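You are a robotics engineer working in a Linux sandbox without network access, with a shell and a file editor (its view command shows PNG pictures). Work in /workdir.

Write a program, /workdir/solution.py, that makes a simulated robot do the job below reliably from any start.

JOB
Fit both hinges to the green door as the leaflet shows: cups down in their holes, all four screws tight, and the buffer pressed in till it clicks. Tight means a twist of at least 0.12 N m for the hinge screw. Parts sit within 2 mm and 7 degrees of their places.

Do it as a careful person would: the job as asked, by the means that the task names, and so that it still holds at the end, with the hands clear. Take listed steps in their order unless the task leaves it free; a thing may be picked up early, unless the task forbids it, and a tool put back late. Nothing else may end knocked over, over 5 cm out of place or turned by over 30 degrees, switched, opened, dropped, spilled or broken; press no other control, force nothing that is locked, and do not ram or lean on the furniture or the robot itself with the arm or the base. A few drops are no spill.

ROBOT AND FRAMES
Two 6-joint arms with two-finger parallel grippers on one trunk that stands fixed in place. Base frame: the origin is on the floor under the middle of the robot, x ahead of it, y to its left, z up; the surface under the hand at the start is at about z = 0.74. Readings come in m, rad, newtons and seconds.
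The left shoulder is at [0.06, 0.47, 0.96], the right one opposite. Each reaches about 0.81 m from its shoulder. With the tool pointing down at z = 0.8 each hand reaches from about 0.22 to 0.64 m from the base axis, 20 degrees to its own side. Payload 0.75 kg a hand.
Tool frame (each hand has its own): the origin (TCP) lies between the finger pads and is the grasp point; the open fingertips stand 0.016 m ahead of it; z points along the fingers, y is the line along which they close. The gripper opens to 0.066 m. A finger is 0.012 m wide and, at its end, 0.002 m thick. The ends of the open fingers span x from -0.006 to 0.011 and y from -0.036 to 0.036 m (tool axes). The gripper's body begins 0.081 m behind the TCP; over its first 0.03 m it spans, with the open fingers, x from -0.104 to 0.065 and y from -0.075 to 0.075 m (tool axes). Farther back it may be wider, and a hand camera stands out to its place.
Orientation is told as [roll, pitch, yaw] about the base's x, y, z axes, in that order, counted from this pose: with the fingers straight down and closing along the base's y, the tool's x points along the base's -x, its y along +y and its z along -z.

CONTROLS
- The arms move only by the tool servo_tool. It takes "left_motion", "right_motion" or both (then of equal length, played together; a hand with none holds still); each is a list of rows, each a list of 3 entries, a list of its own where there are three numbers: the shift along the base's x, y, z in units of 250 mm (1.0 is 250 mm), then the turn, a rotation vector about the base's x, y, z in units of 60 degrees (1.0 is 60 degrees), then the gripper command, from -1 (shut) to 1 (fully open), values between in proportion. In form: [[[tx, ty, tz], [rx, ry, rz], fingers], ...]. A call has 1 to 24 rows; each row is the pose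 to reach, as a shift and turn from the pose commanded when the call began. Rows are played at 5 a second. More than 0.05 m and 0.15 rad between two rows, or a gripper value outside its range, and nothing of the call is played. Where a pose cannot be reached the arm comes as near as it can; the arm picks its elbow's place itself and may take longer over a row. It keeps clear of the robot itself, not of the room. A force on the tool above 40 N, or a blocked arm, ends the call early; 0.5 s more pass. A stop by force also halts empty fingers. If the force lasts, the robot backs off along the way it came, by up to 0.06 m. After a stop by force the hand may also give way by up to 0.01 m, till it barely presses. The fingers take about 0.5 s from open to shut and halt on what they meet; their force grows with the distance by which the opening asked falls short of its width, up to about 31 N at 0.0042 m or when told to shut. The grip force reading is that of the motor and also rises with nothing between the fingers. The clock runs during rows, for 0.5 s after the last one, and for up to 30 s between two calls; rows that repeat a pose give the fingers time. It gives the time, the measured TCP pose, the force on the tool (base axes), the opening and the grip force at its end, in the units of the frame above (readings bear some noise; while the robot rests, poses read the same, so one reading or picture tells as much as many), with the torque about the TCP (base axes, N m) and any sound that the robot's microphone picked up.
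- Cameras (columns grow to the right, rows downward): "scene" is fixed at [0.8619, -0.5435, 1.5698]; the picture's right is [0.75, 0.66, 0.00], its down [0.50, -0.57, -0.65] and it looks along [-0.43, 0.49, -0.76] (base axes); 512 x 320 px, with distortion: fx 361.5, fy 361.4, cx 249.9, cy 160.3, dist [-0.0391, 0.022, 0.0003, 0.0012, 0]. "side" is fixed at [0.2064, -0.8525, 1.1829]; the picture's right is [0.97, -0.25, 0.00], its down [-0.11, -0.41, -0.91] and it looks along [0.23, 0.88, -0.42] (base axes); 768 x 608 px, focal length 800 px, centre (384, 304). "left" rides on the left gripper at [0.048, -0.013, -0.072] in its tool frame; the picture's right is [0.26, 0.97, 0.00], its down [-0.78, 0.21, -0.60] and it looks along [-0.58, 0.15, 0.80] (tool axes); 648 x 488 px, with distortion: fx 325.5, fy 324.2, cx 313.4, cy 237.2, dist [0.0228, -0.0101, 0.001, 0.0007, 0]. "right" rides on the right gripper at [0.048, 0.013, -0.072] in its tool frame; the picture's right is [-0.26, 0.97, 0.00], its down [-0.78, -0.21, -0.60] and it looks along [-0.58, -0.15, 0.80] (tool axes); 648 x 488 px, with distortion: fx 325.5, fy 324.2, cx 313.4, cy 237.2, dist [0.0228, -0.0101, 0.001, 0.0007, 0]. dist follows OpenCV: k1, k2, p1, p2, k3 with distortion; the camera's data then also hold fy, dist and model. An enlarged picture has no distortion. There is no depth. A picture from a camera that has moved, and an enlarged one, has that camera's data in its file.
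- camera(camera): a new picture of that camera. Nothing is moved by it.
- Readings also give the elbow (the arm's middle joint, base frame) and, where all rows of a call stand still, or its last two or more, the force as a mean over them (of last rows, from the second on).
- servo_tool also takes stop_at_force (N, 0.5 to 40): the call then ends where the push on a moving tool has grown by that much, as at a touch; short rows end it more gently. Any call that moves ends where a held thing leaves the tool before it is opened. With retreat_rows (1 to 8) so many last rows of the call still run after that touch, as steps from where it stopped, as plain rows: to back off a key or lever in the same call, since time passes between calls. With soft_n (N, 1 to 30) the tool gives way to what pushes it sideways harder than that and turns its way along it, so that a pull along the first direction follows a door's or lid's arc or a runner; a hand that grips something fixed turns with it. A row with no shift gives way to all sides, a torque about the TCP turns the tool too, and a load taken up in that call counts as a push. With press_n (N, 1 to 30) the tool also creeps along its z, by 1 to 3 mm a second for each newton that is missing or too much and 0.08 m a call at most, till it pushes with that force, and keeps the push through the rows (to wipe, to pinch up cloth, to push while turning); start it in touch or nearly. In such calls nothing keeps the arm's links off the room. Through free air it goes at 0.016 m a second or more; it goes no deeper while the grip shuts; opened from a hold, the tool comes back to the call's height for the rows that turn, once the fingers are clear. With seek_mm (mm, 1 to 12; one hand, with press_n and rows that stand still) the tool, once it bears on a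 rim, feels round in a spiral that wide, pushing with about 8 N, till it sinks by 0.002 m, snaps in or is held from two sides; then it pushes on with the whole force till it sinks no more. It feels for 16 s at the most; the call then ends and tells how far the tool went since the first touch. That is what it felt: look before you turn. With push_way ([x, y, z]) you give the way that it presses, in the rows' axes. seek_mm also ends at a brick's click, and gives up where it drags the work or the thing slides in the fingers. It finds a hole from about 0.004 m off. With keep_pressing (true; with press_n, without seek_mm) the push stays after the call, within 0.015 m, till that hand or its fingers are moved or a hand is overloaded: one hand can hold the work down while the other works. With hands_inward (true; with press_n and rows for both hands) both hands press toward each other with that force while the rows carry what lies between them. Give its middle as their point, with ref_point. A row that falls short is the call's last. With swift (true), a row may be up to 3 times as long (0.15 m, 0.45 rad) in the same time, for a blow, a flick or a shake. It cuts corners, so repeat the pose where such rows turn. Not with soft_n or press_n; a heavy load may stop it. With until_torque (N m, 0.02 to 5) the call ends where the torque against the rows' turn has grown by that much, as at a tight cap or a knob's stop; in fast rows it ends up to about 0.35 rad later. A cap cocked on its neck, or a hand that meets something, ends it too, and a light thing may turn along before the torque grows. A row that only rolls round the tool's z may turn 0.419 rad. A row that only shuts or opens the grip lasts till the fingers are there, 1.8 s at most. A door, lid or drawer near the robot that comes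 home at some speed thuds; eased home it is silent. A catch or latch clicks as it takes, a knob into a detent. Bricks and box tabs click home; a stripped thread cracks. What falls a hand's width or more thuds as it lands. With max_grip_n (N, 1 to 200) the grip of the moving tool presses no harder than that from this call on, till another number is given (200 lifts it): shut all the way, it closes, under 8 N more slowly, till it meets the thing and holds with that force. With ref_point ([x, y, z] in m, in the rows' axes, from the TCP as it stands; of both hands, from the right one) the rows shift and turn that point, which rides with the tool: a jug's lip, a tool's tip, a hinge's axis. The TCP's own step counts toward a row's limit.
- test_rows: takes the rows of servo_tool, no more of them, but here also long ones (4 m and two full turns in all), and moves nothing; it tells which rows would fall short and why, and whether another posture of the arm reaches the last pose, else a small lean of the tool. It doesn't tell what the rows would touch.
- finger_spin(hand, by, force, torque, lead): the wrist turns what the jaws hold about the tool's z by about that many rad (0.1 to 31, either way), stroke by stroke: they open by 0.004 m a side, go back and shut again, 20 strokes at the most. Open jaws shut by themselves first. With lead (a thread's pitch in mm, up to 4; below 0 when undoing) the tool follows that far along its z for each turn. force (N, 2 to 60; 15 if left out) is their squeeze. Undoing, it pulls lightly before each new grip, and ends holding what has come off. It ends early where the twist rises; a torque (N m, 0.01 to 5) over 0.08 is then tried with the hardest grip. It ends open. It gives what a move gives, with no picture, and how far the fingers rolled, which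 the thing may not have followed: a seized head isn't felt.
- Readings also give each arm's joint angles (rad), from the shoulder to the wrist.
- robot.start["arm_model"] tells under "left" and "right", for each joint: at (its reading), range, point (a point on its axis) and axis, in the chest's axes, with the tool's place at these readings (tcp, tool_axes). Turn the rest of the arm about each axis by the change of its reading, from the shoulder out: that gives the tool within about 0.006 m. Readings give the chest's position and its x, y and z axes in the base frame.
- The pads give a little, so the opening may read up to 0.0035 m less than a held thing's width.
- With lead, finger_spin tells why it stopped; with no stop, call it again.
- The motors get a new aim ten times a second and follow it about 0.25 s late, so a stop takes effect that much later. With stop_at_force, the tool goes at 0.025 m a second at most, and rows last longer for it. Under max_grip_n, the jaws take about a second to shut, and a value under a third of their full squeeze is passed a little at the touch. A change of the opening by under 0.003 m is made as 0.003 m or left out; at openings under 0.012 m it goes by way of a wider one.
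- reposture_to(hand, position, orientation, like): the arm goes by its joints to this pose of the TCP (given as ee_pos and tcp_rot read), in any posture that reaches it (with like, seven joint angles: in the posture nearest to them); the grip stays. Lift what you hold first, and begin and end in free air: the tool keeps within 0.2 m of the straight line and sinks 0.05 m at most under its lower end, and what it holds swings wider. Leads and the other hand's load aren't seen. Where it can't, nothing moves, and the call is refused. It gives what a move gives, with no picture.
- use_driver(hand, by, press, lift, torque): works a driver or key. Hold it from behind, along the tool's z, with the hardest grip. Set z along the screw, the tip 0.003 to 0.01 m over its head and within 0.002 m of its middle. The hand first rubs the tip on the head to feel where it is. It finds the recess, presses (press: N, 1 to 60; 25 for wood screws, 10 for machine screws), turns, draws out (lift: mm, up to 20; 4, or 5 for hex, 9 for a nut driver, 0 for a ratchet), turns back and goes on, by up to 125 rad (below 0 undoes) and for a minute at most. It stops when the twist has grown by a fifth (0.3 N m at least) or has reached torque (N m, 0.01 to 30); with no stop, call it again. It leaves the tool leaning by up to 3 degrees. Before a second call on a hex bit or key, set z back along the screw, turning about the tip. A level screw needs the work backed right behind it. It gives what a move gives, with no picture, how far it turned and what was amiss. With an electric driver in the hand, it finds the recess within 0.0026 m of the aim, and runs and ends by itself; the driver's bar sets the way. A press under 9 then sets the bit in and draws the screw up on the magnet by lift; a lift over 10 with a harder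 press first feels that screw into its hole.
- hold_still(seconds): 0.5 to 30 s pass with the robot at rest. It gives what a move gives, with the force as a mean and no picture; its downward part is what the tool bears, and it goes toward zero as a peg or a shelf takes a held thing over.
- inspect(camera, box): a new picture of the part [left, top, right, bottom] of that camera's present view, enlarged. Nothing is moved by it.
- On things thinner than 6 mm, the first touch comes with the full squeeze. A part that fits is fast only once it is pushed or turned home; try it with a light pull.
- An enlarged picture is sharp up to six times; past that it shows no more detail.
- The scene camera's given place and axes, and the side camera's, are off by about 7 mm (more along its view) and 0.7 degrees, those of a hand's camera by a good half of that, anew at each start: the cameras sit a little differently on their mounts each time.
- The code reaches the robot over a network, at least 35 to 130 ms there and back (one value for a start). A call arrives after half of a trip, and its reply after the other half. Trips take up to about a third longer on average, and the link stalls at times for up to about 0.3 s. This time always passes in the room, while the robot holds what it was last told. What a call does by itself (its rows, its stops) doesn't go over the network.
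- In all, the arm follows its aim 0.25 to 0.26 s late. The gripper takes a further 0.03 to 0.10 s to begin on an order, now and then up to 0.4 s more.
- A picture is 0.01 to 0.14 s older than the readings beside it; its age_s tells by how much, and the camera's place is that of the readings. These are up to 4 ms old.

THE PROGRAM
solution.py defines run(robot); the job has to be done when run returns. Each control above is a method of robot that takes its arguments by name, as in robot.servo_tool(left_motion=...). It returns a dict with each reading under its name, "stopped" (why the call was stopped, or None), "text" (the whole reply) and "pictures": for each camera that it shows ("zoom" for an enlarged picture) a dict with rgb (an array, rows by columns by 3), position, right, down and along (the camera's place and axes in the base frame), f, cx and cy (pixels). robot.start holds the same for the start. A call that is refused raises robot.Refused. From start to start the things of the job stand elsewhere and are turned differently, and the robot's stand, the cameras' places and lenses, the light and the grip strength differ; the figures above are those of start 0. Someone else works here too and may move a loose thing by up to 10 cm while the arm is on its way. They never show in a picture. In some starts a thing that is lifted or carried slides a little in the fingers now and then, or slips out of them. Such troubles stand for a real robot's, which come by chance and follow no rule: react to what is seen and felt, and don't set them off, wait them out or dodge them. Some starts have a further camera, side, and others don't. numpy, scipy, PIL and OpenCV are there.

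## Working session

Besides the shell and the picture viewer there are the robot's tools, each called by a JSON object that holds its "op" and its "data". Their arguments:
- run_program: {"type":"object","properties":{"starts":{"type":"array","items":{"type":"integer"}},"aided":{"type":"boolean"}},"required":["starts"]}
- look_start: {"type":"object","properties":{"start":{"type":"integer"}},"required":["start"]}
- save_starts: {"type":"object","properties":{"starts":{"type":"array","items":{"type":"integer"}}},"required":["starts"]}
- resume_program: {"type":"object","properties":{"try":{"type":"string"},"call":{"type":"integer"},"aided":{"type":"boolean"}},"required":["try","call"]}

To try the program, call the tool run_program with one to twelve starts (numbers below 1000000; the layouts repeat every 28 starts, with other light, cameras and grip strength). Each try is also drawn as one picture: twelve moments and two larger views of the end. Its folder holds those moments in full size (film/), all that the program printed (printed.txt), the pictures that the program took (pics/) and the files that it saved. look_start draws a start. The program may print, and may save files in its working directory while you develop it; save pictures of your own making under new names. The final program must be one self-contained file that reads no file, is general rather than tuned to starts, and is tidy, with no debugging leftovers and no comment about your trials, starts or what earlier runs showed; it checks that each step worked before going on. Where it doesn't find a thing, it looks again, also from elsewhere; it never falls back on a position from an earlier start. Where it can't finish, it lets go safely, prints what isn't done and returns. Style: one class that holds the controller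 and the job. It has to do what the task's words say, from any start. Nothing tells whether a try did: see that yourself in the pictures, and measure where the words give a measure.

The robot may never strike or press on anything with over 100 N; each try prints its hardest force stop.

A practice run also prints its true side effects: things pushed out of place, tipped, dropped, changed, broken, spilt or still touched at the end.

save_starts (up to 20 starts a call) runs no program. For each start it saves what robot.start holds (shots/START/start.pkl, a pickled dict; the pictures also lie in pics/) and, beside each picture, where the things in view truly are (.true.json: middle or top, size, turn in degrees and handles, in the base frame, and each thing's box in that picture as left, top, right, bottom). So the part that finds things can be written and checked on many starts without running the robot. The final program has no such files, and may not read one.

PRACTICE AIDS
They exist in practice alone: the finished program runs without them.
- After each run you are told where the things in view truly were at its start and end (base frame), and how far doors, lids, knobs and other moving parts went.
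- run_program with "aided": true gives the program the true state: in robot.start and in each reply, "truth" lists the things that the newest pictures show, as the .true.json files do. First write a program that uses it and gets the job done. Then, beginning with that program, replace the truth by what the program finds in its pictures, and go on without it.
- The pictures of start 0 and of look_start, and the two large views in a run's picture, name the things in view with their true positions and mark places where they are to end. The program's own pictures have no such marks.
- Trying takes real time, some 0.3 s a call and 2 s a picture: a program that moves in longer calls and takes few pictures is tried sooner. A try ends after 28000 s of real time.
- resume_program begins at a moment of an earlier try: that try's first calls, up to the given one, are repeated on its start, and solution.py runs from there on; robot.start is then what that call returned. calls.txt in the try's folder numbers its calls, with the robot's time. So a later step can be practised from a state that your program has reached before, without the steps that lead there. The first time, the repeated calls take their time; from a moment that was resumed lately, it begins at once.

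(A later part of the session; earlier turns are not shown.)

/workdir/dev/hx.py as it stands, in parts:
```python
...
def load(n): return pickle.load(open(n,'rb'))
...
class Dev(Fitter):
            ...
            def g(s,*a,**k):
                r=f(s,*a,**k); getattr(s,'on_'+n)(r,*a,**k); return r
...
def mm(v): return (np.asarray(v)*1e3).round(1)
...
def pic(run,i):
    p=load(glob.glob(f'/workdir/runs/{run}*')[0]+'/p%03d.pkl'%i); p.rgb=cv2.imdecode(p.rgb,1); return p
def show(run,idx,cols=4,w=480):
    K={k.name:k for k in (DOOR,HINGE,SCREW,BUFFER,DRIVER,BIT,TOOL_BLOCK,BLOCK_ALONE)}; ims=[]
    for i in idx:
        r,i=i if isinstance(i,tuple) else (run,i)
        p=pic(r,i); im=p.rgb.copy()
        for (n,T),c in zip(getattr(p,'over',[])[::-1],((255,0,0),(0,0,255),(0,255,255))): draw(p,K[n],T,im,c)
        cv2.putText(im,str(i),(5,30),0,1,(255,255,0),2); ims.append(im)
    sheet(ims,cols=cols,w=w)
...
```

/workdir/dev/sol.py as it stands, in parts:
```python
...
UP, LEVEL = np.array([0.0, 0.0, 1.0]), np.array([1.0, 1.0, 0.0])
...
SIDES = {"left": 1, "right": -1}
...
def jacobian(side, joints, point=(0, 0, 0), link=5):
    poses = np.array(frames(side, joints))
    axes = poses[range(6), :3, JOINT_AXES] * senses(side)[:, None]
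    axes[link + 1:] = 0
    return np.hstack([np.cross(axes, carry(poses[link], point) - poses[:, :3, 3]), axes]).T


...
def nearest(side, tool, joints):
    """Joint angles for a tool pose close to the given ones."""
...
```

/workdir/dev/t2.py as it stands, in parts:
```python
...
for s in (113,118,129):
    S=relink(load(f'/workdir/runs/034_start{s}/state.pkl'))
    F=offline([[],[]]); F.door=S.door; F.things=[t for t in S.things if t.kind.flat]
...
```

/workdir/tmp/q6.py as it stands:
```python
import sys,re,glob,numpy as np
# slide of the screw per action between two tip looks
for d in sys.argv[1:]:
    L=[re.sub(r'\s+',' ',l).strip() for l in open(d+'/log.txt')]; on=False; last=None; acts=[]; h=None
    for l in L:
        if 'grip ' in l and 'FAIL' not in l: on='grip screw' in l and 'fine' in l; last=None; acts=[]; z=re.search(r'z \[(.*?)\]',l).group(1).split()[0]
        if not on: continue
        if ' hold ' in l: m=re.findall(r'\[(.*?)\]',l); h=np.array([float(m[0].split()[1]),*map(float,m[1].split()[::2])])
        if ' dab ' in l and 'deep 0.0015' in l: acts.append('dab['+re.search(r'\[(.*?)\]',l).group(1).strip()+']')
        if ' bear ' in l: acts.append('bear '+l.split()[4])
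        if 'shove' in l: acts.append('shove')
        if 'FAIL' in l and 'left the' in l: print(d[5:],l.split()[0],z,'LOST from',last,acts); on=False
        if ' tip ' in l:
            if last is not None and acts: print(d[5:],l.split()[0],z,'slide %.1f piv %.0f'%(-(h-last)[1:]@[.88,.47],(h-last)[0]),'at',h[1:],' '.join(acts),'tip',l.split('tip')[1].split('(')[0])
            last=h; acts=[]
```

```bash
cd /workdir; sed -i "s/'deep 0.0015' in l/'deep 0.001' in l/; s/        if 'shove' in l/        if 'press_on' in l: acts.append('on '+l.split()[-1])\n        if 'shove' in l/" tmp/q6.py; python3 tmp/q6.py runs/051* | cut -c5-130; awk '$1>=198' runs/051_start41/log.txt | cut -c1-190 | grep -v "dab.*deep 0 $" | head -90
```

```text
start38 374 0.53 slide 0.0 piv -0 at [-1.4  0.7] dab[3.2 -3.7 2.6] tip  [ 3.1 -3.6 2.6] 
start38 376 0.53 slide 0.0 piv 0 at [-1.4  0.7] dab[2.4 1.4 2.5] tip  [2.1 1.6 3. ] 
start38 378 0.53 slide 0.0 piv -3 at [-1.3  0.5] dab[-1.2 -3.5 2.7] tip  [ 0.8 -5.1 1.9] 
start38 380 0.53 slide 0.0 piv -2 at [-1.3  0.5] dab[-1.1 3.6 1.9] tip  [-0.6 4.2 1.9] 
start38 386 0.53 slide -0.0 piv 0 at [-1.4  0.6] dab[1.2 -0.2 2.6] tip  [2. 0.6 1.9] 
start38 388 0.53 slide 0.0 piv -0 at [-1.4  0.6] dab[1. 0.4 1.7] tip  [1.9 1.8 1.9] 
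start38 390 0.53 slide 0.2 piv -2 at [-1.6  0.5] dab[-1. -1.5 -1.] tip  [ 0.6 -0.7 -0.8] 
start38 441 0.53 slide 0.0 piv -0 at [-0.5  1.4] dab[2.2 -2.5 2.8] tip  [ 1.9 -2.6 2.8] 
start38 443 0.53 slide 0.4 piv -2 at [-0.1 -0.2] dab[-0.5 -0.9 0.5] tip  [-2.8 1.6 2. ] 
start38 445 0.53 slide -0.2 piv -1 at [ 0.2 -0.3] dab[1. 1.1 0.6] tip  [0.3 0.8 0.9] 
start38 447 0.53 slide 0.0 piv -2 at [ 0.2 -0.4] on 1.5 tip  [ 0.5 0. -0. ] 
start38 476 0.6 slide -0.0 piv -1 at [0.4 2.8] dab[0.8 -0.1 0.9] tip  [-0.9 1.7 -0.2] 
start39 234 0.67 slide 0.0 piv -0 at [-2.2  2.2] dab[0.4 -1.7 1.1] tip  [ 2.3 -2.6 1.5] 
start39 236 0.67 slide 0.6 piv -1 at [-3.6  3.6] dab[-0.4 0.6 -1.3] tip  [ 2.7 0.2 -1.3] 
start39 315 0.53 slide 0.1 piv -1 at [-3.4  2.6] dab[-0.1 -0.3 -1.1] tip  [ 1.7 -1.1 -1.6] 
start39 382 0.53 slide 0.2 piv -2 at [-1.5  2.2] dab[0. 0.5 -0.3] tip  [ 0.5 0.2 -0.4] 
start39 409 0.79 slide 1.5 piv 0 at [-2.3  0.3] dab[-4.3 7.1 -0.2] tip  [-1.3 7.3 0.1] 
start39 411 0.79 slide 0.2 piv -1 at [-3.2  1.6] dab[2.7 -4.8 -0.3] tip  [ 2.7 -3.8 -0.2] 
start39 413 0.79 slide 0.1 piv -1 at [-4.1  3.1] dab[1.7 -1.7 -0.4] tip  [-0.5 -1.4 0.4] 
start39 420 0.79 slide -0.1 piv -0 at [-3.9  3. ] dab[1.6 0.4 1.2] tip  [-1. -1.6 1. ] 
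start39 422 0.79 slide 0.2 piv -0 at [-4.1  3. ] dab[-0.4 0.4 1.4] tip  [-2.1 -1.9 1.6] 
start39 424 0.79 slide 0.0 piv 0 at [-4.1  2.9] on 1.5 tip  [-1.6 -1.7 1.5] 
start39 426 0.79 slide 0.0 piv 0 at [-4.1  2.9] dab[-0.3 0.4 1.3] tip  [-2.5 0.1 1.6] 
start39 428 0.79 slide -0.1 piv -0 at [-4.   2.9] on 1.5 tip  [-1.6 0.1 1.4] 
start39 430 0.79 slide 0.1 piv -0 at [-4.1  2.9] dab[0.7 -0.6 1.3] tip  [-1.5 -0.8 1.4] 
start39 432 0.79 slide -0.0 piv -0 at [-4.   2.8] on 1.5 tip  [-1.4 0.5 1.6] 
start39 434 0.79 slide 0.0 piv 0 at [-4.   2.8] dab[0.3 0.8 2.] tip  [-2.4 -0.9 1.4] 
start39 436 0.79 slide -0.0 piv 0 at [-4.   2.9] on 1.5 tip  [-2.4 -0.4 1.5] 
start39 438 0.79 slide -0.1 piv -0 at [-3.9  2.9] dab[-0.2 -0.1 1.4] tip  [-2.1 -2.5 1.2] 
start39 440 0.79 slide 0.0 piv 0 at [-3.9  2.9] dab[-0.9 0.8 1.4] tip  [-2.2 -0.9 1.2] 
start39 442 0.79 slide 0.0 piv 0 at [-4.  3.] on 1.5 tip  [-1.9 -0.6 1.3] 
start39 444 0.79 slide -0.6 piv 23 at [-3.9  4.1] dab[-0. -0.6 -0.7] tip  [-4.6 -1.7 -0.3] 
start39 476 0.67 slide 0.0 piv 0 at [-1.  3.] dab[-0.1 1.2 0.6] tip  [-2.6 -0.6 0.4] 
start39 478 0.67 slide -0.1 piv 0 at [-0.9  3.1] shove tip  [-0.7 -0. 1.7] 
start39 480 0.67 slide 0.0 piv 1 at [-1.   3.2] dab[-0.3 -0.2 0.4] tip  [-2.6 -1.9 0. ] 
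start39 482 0.67 slide -0.0 piv 1 at [-1.   3.3] shove tip  [-1.7 0.3 1.7] 
start39 484 0.67 slide 0.0 piv 0 at [-1.1  3.4] dab[0.3 -0.2 0.4] tip  [-2. -1.8 0.3] 
start39 486 0.67 slide 0.0 piv -0 at [-1.2  3.5] shove tip  [-0.5 -0.7 1.6] 
start39 488 0.67 slide -0.0 piv 0 at [-1.2  3.6] dab[0.4 -0.2 -0.3] tip  [-2. -1.6 -0.4] 
start39 490 0.67 slide -0.0 piv 1 at [-1.2  3.7] shove tip  [ 0. 0.2 -1.1] 
start41 248 0.73 LOST from None []
start41 282 0.73 slide 0.7 piv -1 at [-2.   1.2] dab[-0.6 -4. 1.6] tip  [-1.1 -4.8 1.9] 
start41 284 0.73 slide -0.2 piv -2 at [-1.8  1.3] dab[1.1 1.7 1.8] tip  [1.7 1.4 1.4] 
start41 285 0.73 LOST from [-5.6 -1.8  1.3] []
start41 378 0.53 slide 0.0 piv 1 at [-2.6  2. ] dab[0. 1.3 1.9] tip  [-2. 1.8 1.4] 
start41 380 0.53 slide 0.0 piv 1 at [-2.6  2. ] dab[1. -2.6 3.1] tip  [-0.7 -2. 2.9] 
start41 382 0.53 slide 0.0 piv 1 at [-2.6  1.9] dab[0.5 0.8 1.3] tip  [-1.1 1.4 1.1] 
start41 384 0.53 slide 0.8 piv 0 at [-3.5  1.9] on 1.5 tip  [ 1.5 -1.8 1.8] 
start41 386 0.53 slide 0.2 piv 0 at [-3.7  1.9] dab[1.6 -0.5 2.4] tip  [-0.1 0.1 2. ] 
start42 209 0.53 slide 0.0 piv 0 at [-3.1  1.2] dab[0.1 0.7 -1.2] tip  [ 0.9 0.4 -1.1] 
start42 261 0.53 slide 0.0 piv -0 at [0.1 0.5] dab[1.2 1.1 2.7] tip  [1.7 1.1 2.5] 
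start42 263 0.53 slide 0.2 piv -3 at [-0.1  0.4] dab[-1.8 0.5 -0.5] tip  [-0.4 -0. 0. ] 
start42 311 0.6 slide -0.6 piv -11 at [0.5 1.9] dab[0. 0.2 0.] tip  [ 2.1 0.8 -0.5] 
start42 336 0.67 slide 0.4 piv 1 at [-1.6  3.8] dab[-0.3 -0.2 -0.7] tip  [ 1. 0.5 -1. ] 
198 door True 1.00 [508.8  -4.7] -0.72 pic 52
198 seated True 0.65 [-0.5  0.2  0.3] [ 0.6  0.8 -1.3] [([0.615, 0.115, 0.789], -90.0, 0), ([0.615, -0.115, 0.789], -89.0, 0), ([0.505, 0.0, 0.749], -90.0, 0)]
198 STEP set screw 3 stand t=487 real=454
198 grip screw right rough z [ 0.97  0.   -0.23] x [0.2 0.  1. ] q [1.  0.7 1.4 0.  1.  0.1]
203 refine screw True 0.80 pic 53
207    dab [-0.5  1.1  0.7] deep 0.002 
208    shut w 3.3
210 grip screw right rough z [ 0.97  0.   -0.23] x [-0.  1. -0.] q [ 1.   0.7  1.4  0.   1.  -1.4]
212 refine screw True 0.74 pic 54
216    dab [ 1.3 -1.1  1.1] deep 0.002 
217    dab [-1.4  0.1  1.3] deep 0.002 
218    shut w 16.6
220 hold True 0.76 w 16.6 [-0.9 -0.4 -1.2] [1.  0.4 1.3] ROUGH pic 55
223 hold True 0.84 w 16.6 [-0.8 -0.6 -1.6] [0.9 0.6 1.4] ROUGH pic 56
226    dab [-0.2 -0.2 -3.6] deep 0.003 
230 refine screw True 0.76 pic 57
230 set down
230 grip screw left fine z [ 0.73  0.   -0.68] x [-0.7  0.  -0.7] q [ 1.1  0.9  1.2 -0.5  0.8 -2.2]
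237 refine screw True 0.77 pic 58
241    dab [ 0.6 -1.7  2.3] deep 0.002 
242    dab [-1.  -1.1  2.3] deep 0.002 
243    dab [ 0.  -0.5  2.3] deep 0.002 
244    shut w 9.6
246 hold True 0.60 w 9.6 [ 0.6 -1.7 -1. ] [-1.2  0.1  2. ]  pic 59
248 FAIL the screw left the fingers | ('stopped in row 24 (left hand): the held thing left the tool; the commanded pose is now the measured one', 0.0, 0.0655)
249 STEP set screw 3 stand t=602 real=552
252 take_aim False
254 examine screw [613.  66. 761.] False 0.24
256 examine screw [570.  65. 761.] True 0.65
258 examine screw [571.  65. 760.] True 0.75
258 grip screw left fine z [ 0.73  0.   -0.68] x [-0.7  0.  -0.7] q [ 0.7  0.8  1.2 -0.3  0.7 -2.5]
262 refine screw True 0.77 pic 64
266    dab [ 0.7 -0.3  1.7] deep 0.002 
267    shut w 9.6
269 hold True 0.63 w 9.6 [ 0.4 -2.3 -0.5] [-1.2  0.   1.2]  pic 65
273 hold True 0.64 w 9.6 [ 0.4 -2.5 -0.8] [-1.1  0.1  1.2]  pic 66
275 door True 0.67 [511.   -4.6] -0.28 hinge 0.0 [0.0, 0.0] pic 67
280 hold True 0.61 w 9.6 [-0.  -2.3 -0.3] [-1.2  0.   1.2]  pic 68
280 door True 0.62 [511.2  -4.6] -0.22 hinge -0.8 [0.0, 0.0] pic 68
280 tip [ 1.1 -0.   7.4] ([0.604, 0.091, 0.774], 4)
281    dab [-0.6 -4.   1.6] deep 0.001 
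282 hold True 0.56 w 9.6 [-3.3 -3.6  2.2] [-2.   0.4  1.2]  pic 69
282 door True 0.65 [512.3  -2.7] 0.05 hinge 1.8 [4.0, 0.0] pic 69
282 tip [-1.1 -4.8  1.9] ([0.601, 0.088, 0.769], 11)
283    dab [1.1 1.7 1.8] deep 0.001 
284 hold True 0.63 w 9.6 [-2.9 -5.6  1.5] [-1.8  0.6  1.3]  pic 70
284 door True 0.61 [512.3  -2.6] 0.05 hinge 2.1 [3.0, 0.0] pic 70
284 tip [1.7 1.4 1.4] ([0.603, 0.094, 0.768], 9)
285 FAIL the screw left the fingers | ('stopped in row 1 (left hand): the held thing left the tool; the commanded pose is now the measured one', 0.0, 0.0655)
286 STEP see whether a screw is in its hole look_again t=673 real=632
288 take_aim False
290 door True 0.70 [509.    0.9] 0.60 hinge -2.4 [-1.0, 1.0] pic 71
290 stands False 0.00 [0. 0.] [ 0. -0. -0.] ([0.622, 0.082, 0.762], 77) pic 71
293 door True 0.77 [507.9   0.3] 0.60 hinge -2.4 [-1.0, 1.0] pic 72
293 stands False 0.00 [-0. -0.] [-0.  0. -0.] ([0.622, 0.082, 0.762], 77) pic 72
293 STEP set screw 3 stand t=689 real=646
295 examine screw [601.  95. 761.] False 0.25
297 examine screw [640.  75. 743.] True 0.65
299 examine screw [626.  78. 762.] True 0.60
299 grip screw left rough z [0.89 0.   0.45] x [-0.4  0.   0.9] q [ 0.7  0.9  1.1 -0.7  0.6 -2.1]
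302 refine screw True 0.57 pic 77
306    dab [-0.  -0.2 -0.6] deep 0.002 
307    shut w 3.3
309 grip screw left rough z [0.89 0.   0.45] x [-0.4  0.   0.9] q [ 0.7  0.9  1.1 -0.6  0.5 -2.2]
311 refine screw True 0.55 pic 78
315    dab [ 1.1  0.8 -0.7] deep 0.002 
316    dab [-1.1 -2.7 -0.5] deep 0.002 
317    dab [ 1.1  2.1 -0.5] deep 0.002 
318    dab [ 0.6  0.7 -0.5] deep 0.002 
319    shut w 3.3
321 grip screw left rough z [0.89 0.   0.45] x [-0.4  0.   0.9] q [ 0.7  0.9  1.1 -0.6  0.6 -2.2]
323 refine screw False 0.12 pic 79
327 examine screw [627.  76. 761.] False 0.22
329 examine screw [660.  65. 743.] True 0.78
329 FAIL no grip brings the screw to its place | 
330 STEP set screw 3 stand t=756 real=718
330 grip screw right rough z [ 0.97  0.   -0.23] x [0.2 0.  1. ] q [0.4 0.9 1.  0.  1.2 0.3]
336 refine screw True 0.83 pic 83
340    dab [-0.7  0.5  1. ] deep 0.002 
341    shut w 9.2
343 hold True 0.92 w 9.2 [-0.2  0.3  1.1] [-0.3  0.3  1. ] ROUGH pic 84
345 hold True 0.91 w 9.2 [-0.3  0.3  1.2] [-0.4  0.4  1.1] ROUGH pic 85
348    dab [-0.9 -0.4 -1.9] deep 0.003 
352 refine screw True 0.79 pic 86
352 set down
352 grip screw left fine z [ 0.53  0.   -0.85] x [-0.8  0.  -0.5] q [ 1.2  0.8  1.4 -1.   0.7 -1.5]
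358 refine screw True 0.83 pic 87
362    dab [ 0.6 -2.3  2.9] deep 0.002 
363    dab [ 0.8 -0.4  3.2] deep 0.002 
364    shut w 9.6
```

```bash
cd /workdir; cat > tmp/q7.py <<'E'
import sys,re,glob; sys.path.insert(0,'dev')
from hx import *
run,a,b=sys.argv[1],int(sys.argv[2]),int(sys.argv[3])
S=load(glob.glob('runs/'+run+'*')[0]+'/state.pkl')
for name,goal,point,way,deep,gain,miss,trim,q,held,n in S.dabs:
    if a<=n<=b:
        side=SIDES[name]; g=nearest(side,goal,q); w=np.repeat([1,.05],3); jac=jacobian(side,g,point)*w[:,None]
        cure=np.linalg.solve(jac.T@jac+.012**2*np.eye(6),jac.T)*w
        print(n,deep,mm(miss),'dq',mm(q-g).round(),'trim',mm(trim).round(),'ahead',(cure[:,:3]@-UP).round(1), g.round(2) if n<a+3 else '')
E
python3 tmp/q7.py 051_start38 366 392; python3 tmp/q7.py 051_start38 436 447;  python3 tmp/q7.py 051_start39 404 424; python3 tmp/q7.py 051_start41 276 284
```

```text
369 0 [-3.9  0.  -3.7] dq [ 4. -1. 14. -1. -6. 13.] trim [ -4.  -0. -12.  -1.   3. -10.] ahead [-0.   1.9 -0.1 -0.6 -1.4  1.1] 
370 0 [ 0.7 -0.5  1.3] dq [ 0. -2. -1. -1. -1. -5.] trim [ -4.   1. -11.   0.   4.  -7.] ahead [-0.   1.9 -0.1 -0.6 -1.4  1.1] 
371 0 [-0.1 -0.8  1.7] dq [ 2. -5.  6. -6. -5.  7.] trim [ -5.   3. -13.   2.   5. -10.] ahead [-0.   1.9 -0.1 -0.6 -1.4  1.1] 
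373 0.001 [ 3.2 -3.7  2.6] dq [  1.   4. -16.   3.   1.  -2.] trim [ -5.  -1.  -4.   2.   8. -11.] ahead [-0.   2.  -0.2 -0.6 -1.4  1. ] 
375 0.001 [2.4 1.4 2.5] dq [-4. -1. -6.  1.  5. -6.] trim [ -3.  -3.  -1.   3.   9. -10.] ahead [-0.   2.  -0.2 -0.6 -1.4  1. ] 
377 0.001 [-1.2 -3.5  2.7] dq [ 7. -3. -3. -1.  5. -2.] trim [ -7.  -4.   0.   4.   8. -10.] ahead [-0.   2.  -0.2 -0.6 -1.4  1. ] 
379 0.001 [-1.1  3.6  1.9] dq [-4. -9. 10.  0.  4. -5.] trim [-5. -1. -5.  5.  7. -8.] ahead [-0.   1.9 -0.1 -0.5 -1.5  0.9] 
382 0 [-0.9 -0.3  0.7] dq [-1. -2. -0.  9.  3. -5.] trim [-4.  1. -6. -2.  4. -5.] ahead [-0.   1.9  0.  -0.5 -1.6  0.9] 
383 0 [-0.3  0.   0.5] dq [ 0. -5.  9. -3. -8.  7.] trim [ -4.   4. -10.  -1.   8.  -8.] ahead [-0.   1.9  0.  -0.5 -1.6  0.9] 
385 0.001 [ 1.2 -0.2  2.6] dq [ 1. -2. -5. -4.  5. -2.] trim [-5.  2. -8.  2.  9. -8.] ahead [-0.   1.9 -0.  -0.4 -1.6  0.7] 
387 0.001 [1.  0.4 1.7] dq [-2. -2. -2.  1.  2. -1.] trim [-4.  2. -7.  2.  9. -8.] ahead [-0.   1.9 -0.  -0.4 -1.6  0.7] 
389 0.001 [-1.  -1.5 -1. ] dq [ 4.  5. -6. -2.  6.  3.] trim [ -6.   0.  -4.   3.   6. -10.] ahead [-0.   1.9 -0.  -0.4 -1.6  0.7] 
436 0 [-1.8 -1.3 -1.3] dq [ 3. -2.  9.  5. -8. -5.] trim [-3.  1. -7. -3.  6.  3.] ahead [ 0.1  2.  -0.1  0.7 -1.5 -1.2] [ 0.28  0.75  1.41  0.6   0.83 -1.39]
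437 0 [-0.   1.   0.5] dq [-1. -2.  2. -4. -0.  7.] trim [-2.  2. -8. -1.  6. -1.] ahead [ 0.1  2.  -0.1  0.7 -1.5 -1.2] [ 0.28  0.75  1.41  0.6   0.83 -1.39]
438 0 [ 0.1  0.4 -2. ] dq [-2.  5. -1.  4. -0. -5.] trim [-2.  0. -8. -3.  6.  1.] ahead [ 0.1  2.  -0.1  0.7 -1.5 -1.2] [ 0.28  0.75  1.41  0.6   0.83 -1.39]
440 0.001 [ 2.2 -2.5  2.8] dq [ 4. -3. -4. -0. -5.  3.] trim [-4. -2. -5. -4. 12.  2.] ahead [ 0.1  2.1 -0.2  0.8 -1.5 -1.2] 
442 0.001 [-0.5 -0.9  0.5] dq [ 2.  0. -3. -5.  4.  6.] trim [-6. -2. -4. -2. 11. -0.] ahead [ 0.1  2.  -0.2  0.7 -1.5 -1.2] 
444 0.001 [1.  1.1 0.6] dq [-4.  1. -5.  1.  6. -0.] trim [-4. -3. -1. -3.  8.  0.] ahead [ 0.1  2.1 -0.2  0.8 -1.5 -1.1] 
404 0 [-1.9  1.1 -1.6] dq [ 4.  2.  3. -6.  1. 12.] trim [-4. -2. -2.  2. -2. -7.] ahead [-0.   2.2 -1.  -1.1 -0.4  1.5] [ 0.79  0.97  1.2  -1.29  0.61  1.79]
405 0 [0.6 0.8 0.1] dq [ 0.  2. -5.  4. -0. -3.] trim [-4. -3.  1.  1. -1. -6.] ahead [-0.   2.2 -1.  -1.1 -0.4  1.5] [ 0.79  0.97  1.2  -1.29  0.61  1.79]
406 0 [ 0.5 -0.8  0. ] dq [ -1.   2.  -6.  11.   5. -16.] trim [-3. -4.  2. -2. -3. -2.] ahead [-0.   2.2 -1.  -1.1 -0.4  1.5] [ 0.79  0.97  1.2  -1.29  0.61  1.79]
408 0.001 [-4.3  7.1 -0.2] dq [11.  1. -2.  2. -3.  2.] trim [-10.  -4.   3.  -2.  -0.  -2.] ahead [-0.   2.3 -1.1 -1.1 -0.3  1.5] 
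410 0.001 [ 2.7 -4.8 -0.3] dq [-7.  0.  2. -4.  4.  2.] trim [-6. -4.  2. -1. -3. -3.] ahead [-0.   2.3 -1.1 -1.1 -0.2  1.5] 
412 0.001 [ 1.7 -1.7 -0.4] dq [-5.  1. -3.  7. -3. -5.] trim [-3. -4.  3. -4. -1. -1.] ahead [-0.   2.3 -1.1 -1.2 -0.2  1.5] 
415 0 [ 0.2 -1.   1.3] dq [-2. -5.  6. -7. -2.  3.] trim [-2.  1. -2.  0.  0. -1.] ahead [-0.   2.3 -1.  -1.2 -0.2  1.5] 
416 0 [-0.4 -0.4 -1.1] dq [ 1.  2. -1.  1.  3.  4.] trim [-2. -1. -2. -1. -2. -4.] ahead [-0.   2.3 -1.  -1.2 -0.2  1.5] 
417 0 [-0.3 -0.2 -0.3] dq [-0. -1.  1.  5. -2. -9.] trim [-2. -0. -2. -2. -1. -1.] ahead [-0.   2.3 -1.  -1.2 -0.2  1.5] 
419 0.001 [1.6 0.4 1.2] dq [-2.  1. -6.  2. -1. -2.] trim [-1. -2.  2. -1.  0. -2.] ahead [-0.   2.3 -1.1 -1.2 -0.2  1.5] 
421 0.001 [-0.4  0.4  1.4] dq [ 2. -3.  2. -0.  2.  1.] trim [-2. -3.  2.  0. -1. -3.] ahead [-0.   2.3 -1.1 -1.2 -0.2  1.5] 
277 0 [-1.5 -1.   0.2] dq [ 2. -5. 11. -3. -8.  1.] trim [-2.  4. -8.  1.  5.  1.] ahead [-0.1  2.  -0.6 -0.9 -0.9  1.2] [ 0.77  1.02  1.01 -0.87  0.7   1.32]
278 0 [ 0.6 -0.3  1.8] dq [  1.   2. -10.   6.  10.  -3.] trim [-2.  4. -4. -1.  0.  1.] ahead [-0.1  2.  -0.6 -0.9 -0.9  1.2] [ 0.77  1.02  1.01 -0.87  0.7   1.32]
279 0 [ 1.8 -0.1  0.6] dq [-3.  3. -8.  7. -0. -7.] trim [-1.  3. -0. -3.  2.  3.] ahead [-0.1  2.  -0.6 -0.9 -0.9  1.2] 
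281 0.001 [-0.6 -4.   1.6] dq [  5.   3. -11.   4.   4.  -6.] trim [-4. -0.  6. -3.  1.  3.] ahead [-0.1  2.1 -0.7 -0.9 -0.9  1.2] 
283 0.001 [1.1 1.7 1.8] dq [-2. -5.  5. -6. -1.  3.] trim [-2.  0.  4.  0.  2.  2.] ahead [-0.1  2.1 -0.7 -0.9 -0.9  1.2] 
```

```bash
cd /workdir; awk '$1>=386 && $1<=494' runs/051_start39/log.txt | grep -v "dab.*deep 0 $" | grep "tip\|stands\|door\|grip\|hold" | cut -c1-120 | awk '/hold/{h=$0; sub(/.*w 9/,"",h); next} /door/{d=$5" "$6" "$7" "$9; next} {print $0,"|",h,"|",d}' | cut -c1-170
```

```text
386 stands True 0.82 [0.5 0.1] [-0.2 -0.4 -0.5] ([0.604, -0.138, 0.766], 0) pic 86 |  | [505.6 1.5] -0.28 -0.5
386 grip screw right fine z [ 0.79  0.   -0.62] x [-0.6  0.  -0.8] q [ 0.6  0.3  2.2 -0.6  0.8 -0.9] |  | [505.6 1.5] -0.28 -0.5
407 tip [ 1.5 -1.4  6.4] ([0.606, -0.091, 0.773], 1) | .5 [ 0.7  2.4 -0.9] [-1.6  0.1  2.2]  pic 91 | [505.2 0.3] 0.16 -0.1
409 tip [-1.3  7.3  0.1] ([0.598, -0.084, 0.768], 6) | .5 [ 2.8  2.8 -3.4] [-2.3 -0.1  0.3]  pic 92 | [501. -1.4] 0.16 2.4
411 tip [ 2.7 -3.8 -0.2] ([0.601, -0.097, 0.767], 3) | .5 [ 3.4  2.2 -4.1] [-3.2 -0.1  1.6]  pic 93 | [501.9 -3.6] 0.16 3.1
413 tip [-0.5 -1.4  0.4] ([0.6, -0.096, 0.767], 2) | .5 [ 4.2  1.4 -4.8] [-4.1 -0.1  3.1]  pic 94 | [505.1 -5. ] hinge
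418 tip [-0.7 -0.7  6.7] ([0.6, -0.095, 0.774], 1) | .5 [ 4.   1.1 -5.2] [-4.1 -0.   3.1]  pic 95 | [505.7 -4.5] -0.06 8.1
420 tip [-1.  -1.6  1. ] ([0.599, -0.096, 0.768], 1) | .5 [ 4.2  0.8 -6. ] [-3.9  0.1  3. ]  pic 96 | [505.8 -4.7] -0.06 8.5
422 tip [-2.1 -1.9  1.6] ([0.599, -0.096, 0.769], 3) | .5 [ 4.2  0.7 -5.9] [-4.1  0.1  3. ]  pic 97 | [505.9 -4.3] -0.06 7.5
424 tip [-1.6 -1.7  1.5] ([0.599, -0.096, 0.769], 4) | .5 [ 4.7  0.7 -6.2] [-4.1  0.   2.9]  pic 98 | [505.5 -4.2] -0.06 7.1
426 tip [-2.5  0.1  1.6] ([0.598, -0.094, 0.769], 4) | .5 [ 4.   0.7 -5.9] [-4.1  0.1  2.9]  pic 99 | [506.1 -4.2] -0.06 6.7
428 tip [-1.6  0.1  1.4] ([0.599, -0.094, 0.769], 4) | .5 [ 4.1  0.4 -6.1] [-4.   0.1  2.9]  pic 100 | [505.5 -3.9] -0.06 6.1
430 tip [-1.5 -0.8  1.4] ([0.599, -0.095, 0.769], 3) | .5 [ 3.8 -0.1 -5. ] [-4.1 -0.   2.9]  pic 101 | [505.3 -3.7] -0.06 6.2
432 tip [-1.4  0.5  1.6] ([0.6, -0.094, 0.769], 3) | .5 [ 3.6 -0.5 -5. ] [-4.  -0.   2.8]  pic 102 | [506. -4.1] -0.06 6.3
434 tip [-2.4 -0.9  1.4] ([0.598, -0.095, 0.769], 2) | .5 [ 3.6 -0.5 -5.2] [-4.   0.   2.8]  pic 103 | [505.7 -3.9] -0.06 6.3
436 tip [-2.4 -0.4  1.5] ([0.599, -0.095, 0.769], 2) | .5 [ 3.7 -0.3 -5.3] [-4.   0.   2.9]  pic 104 | [506. -3.8] -0.06 6.2
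438 tip [-2.1 -2.5  1.2] ([0.598, -0.096, 0.769], 2) | .5 [ 4.6 -0.6 -6.2] [-3.9  0.   2.9]  pic 105 | [505.5 -3.6] -0.06 6.2
440 tip [-2.2 -0.9  1.2] ([0.598, -0.095, 0.769], 3) | .5 [ 4.1 -0.5 -5.7] [-3.9  0.   2.9]  pic 106 | [505.8 -4. ] hinge
442 tip [-1.9 -0.6  1.3] ([0.599, -0.095, 0.769], 3) | .5 [ 4.2  0.  -5.6] [-4. -0.  3.]  pic 107 | [505.7 -4. ] hinge
444 tip [-4.6 -1.7 -0.3] ([0.601, -0.096, 0.767], 2) | .5 [ 2.3 23.2 -6.2] [-3.9  0.1  4.1]  pic 108 | [505.9 -4. ] hinge
456 grip screw right fine z [ 0.67  0.   -0.74] x [-0.7  0.  -0.7] q [0.5 0.9 1.1 0.6 1.4 1. ] | .5 [ 2.1 23.  -6. ] [-4.   0.2  4.1]  pic 109 | [505.9 -4. ] hinge
474 tip [-1.5  0.   7.5] ([0.603, -0.094, 0.774], 0) | .5 [0.1 0.3 0.4] [-0.9 -0.1  2.9]  pic 115 | [506.4 -3.5] -0.36 7.8
476 tip [-2.6 -0.6  0.4] ([0.602, -0.095, 0.767], 0) | .5 [0.3 0.5 0.5] [-1.  -0.1  3. ]  pic 116 | [506.4 -3.2] -0.47 8.1
478 tip [-0.7 -0.   1.7] ([0.604, -0.094, 0.768], 0) | .5 [0.3 0.8 0.2] [-0.9 -0.   3.1]  pic 117 | [506.6 -3. ] hinge
480 tip [-2.6 -1.9  0. ] ([0.602, -0.096, 0.767], 1) | .5 [0.1 1.6 0.8] [-1.  -0.1  3.2]  pic 118 | [506.3 -3. ] hinge
482 tip [-1.7  0.3  1.7] ([0.603, -0.094, 0.768], 0) | .5 [0.2 2.2 0.7] [-1.  -0.1  3.3]  pic 119 | [506.7 -3. ] hinge
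484 tip [-2.  -1.8  0.3] ([0.602, -0.096, 0.767], 2) | .5 [0.2 2.6 0.6] [-1.1 -0.1  3.4]  pic 120 | [506.7 -2.9] -0.43 7.7
486 tip [-0.5 -0.7  1.6] ([0.604, -0.094, 0.768], 2) | .5 [0.5 2.3 0.4] [-1.2 -0.1  3.5]  pic 121 | [506.8 -3.1] -0.43 7.3
488 tip [-2.  -1.6 -0.4] ([0.603, -0.095, 0.767], 2) | .5 [0.3 2.6 1. ] [-1.2 -0.1  3.6]  pic 122 | [507. -3.1] -0.46 7.4
490 tip [ 0.   0.2 -1.1] ([0.603, -0.095, 0.766], 0) | .5 [-0.   4.   1.8] [-1.2 -0.2  3.7]  pic 123 | [505. -4.4] -0.46 1.4
494 stands True 0.79 [-0.3 -1.3] [-0.2  0.2 -0.5] ([0.603, -0.095, 0.766], 0) pic 124 | .5 [-0.   4.   1.8] [-1.2 -0.2  3.7]  pic 123 | [505.5 -4.5] -0.69 1.4
494 grip driver right fine z [ 1.    0.   -0.09] x [0.1 0.  1. ] q [ 0.6  0.8  1.6 -1.8  1.2 -0.7] | .5 [-0.   4.   1.8] [-1.2 -0.2  3.7]  pic 123 | [505.5 -4.5] -0.69 1.
```

```bash
cd /workdir; python3 -c "
import sys; sys.path.insert(0,'dev')
from hx import *
show('051_start39',[91,92,93,94,104,116,122,123,124],3,560)
for i in (91,92,93,94,104,116,122,123,124): print(i,[(t['name'][:5],t['centre'][:2],t['yaw']) for t in pic('051_start39',i).truth if t['name'] in ('wall unit door','concealed hinge')])
"
```

```text
91 [('conce', [0.616, 0.116], -89.0), ('conce', [0.617, -0.114], -90.0), ('wall ', [0.506, 0.001], -90.0)]
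92 [('conce', [0.618, 0.111], -93.0), ('conce', [0.617, -0.119], -89.0), ('wall ', [0.507, -0.003], -90.0)]
93 [('conce', [0.618, 0.111], -93.0), ('conce', [0.617, -0.119], -84.0), ('wall ', [0.507, -0.003], -90.0)]
94 [('conce', [0.618, 0.111], -93.0), ('conce', [0.616, -0.118], -83.0), ('wall ', [0.507, -0.003], -90.0)]
104 [('conce', [0.618, 0.111], -92.0), ('conce', [0.617, -0.118], -85.0), ('wall ', [0.507, -0.003], -90.0)]
116 [('conce', [0.618, 0.111], -92.0), ('conce', [0.617, -0.118], -83.0), ('wall ', [0.507, -0.003], -90.0)]
122 [('conce', [0.618, 0.111], -92.0), ('conce', [0.617, -0.118], -84.0), ('wall ', [0.507, -0.003], -90.0)]
123 [('conce', [0.618, 0.111], -92.0), ('conce', [0.615, -0.12], -90.0), ('wall ', [0.506, -0.003], -91.0)]
124 [('conce', [0.618, 0.111], -92.0), ('conce', [0.615, -0.12], -90.0), ('wall ', [0.506, -0.003], -91.0)]
```

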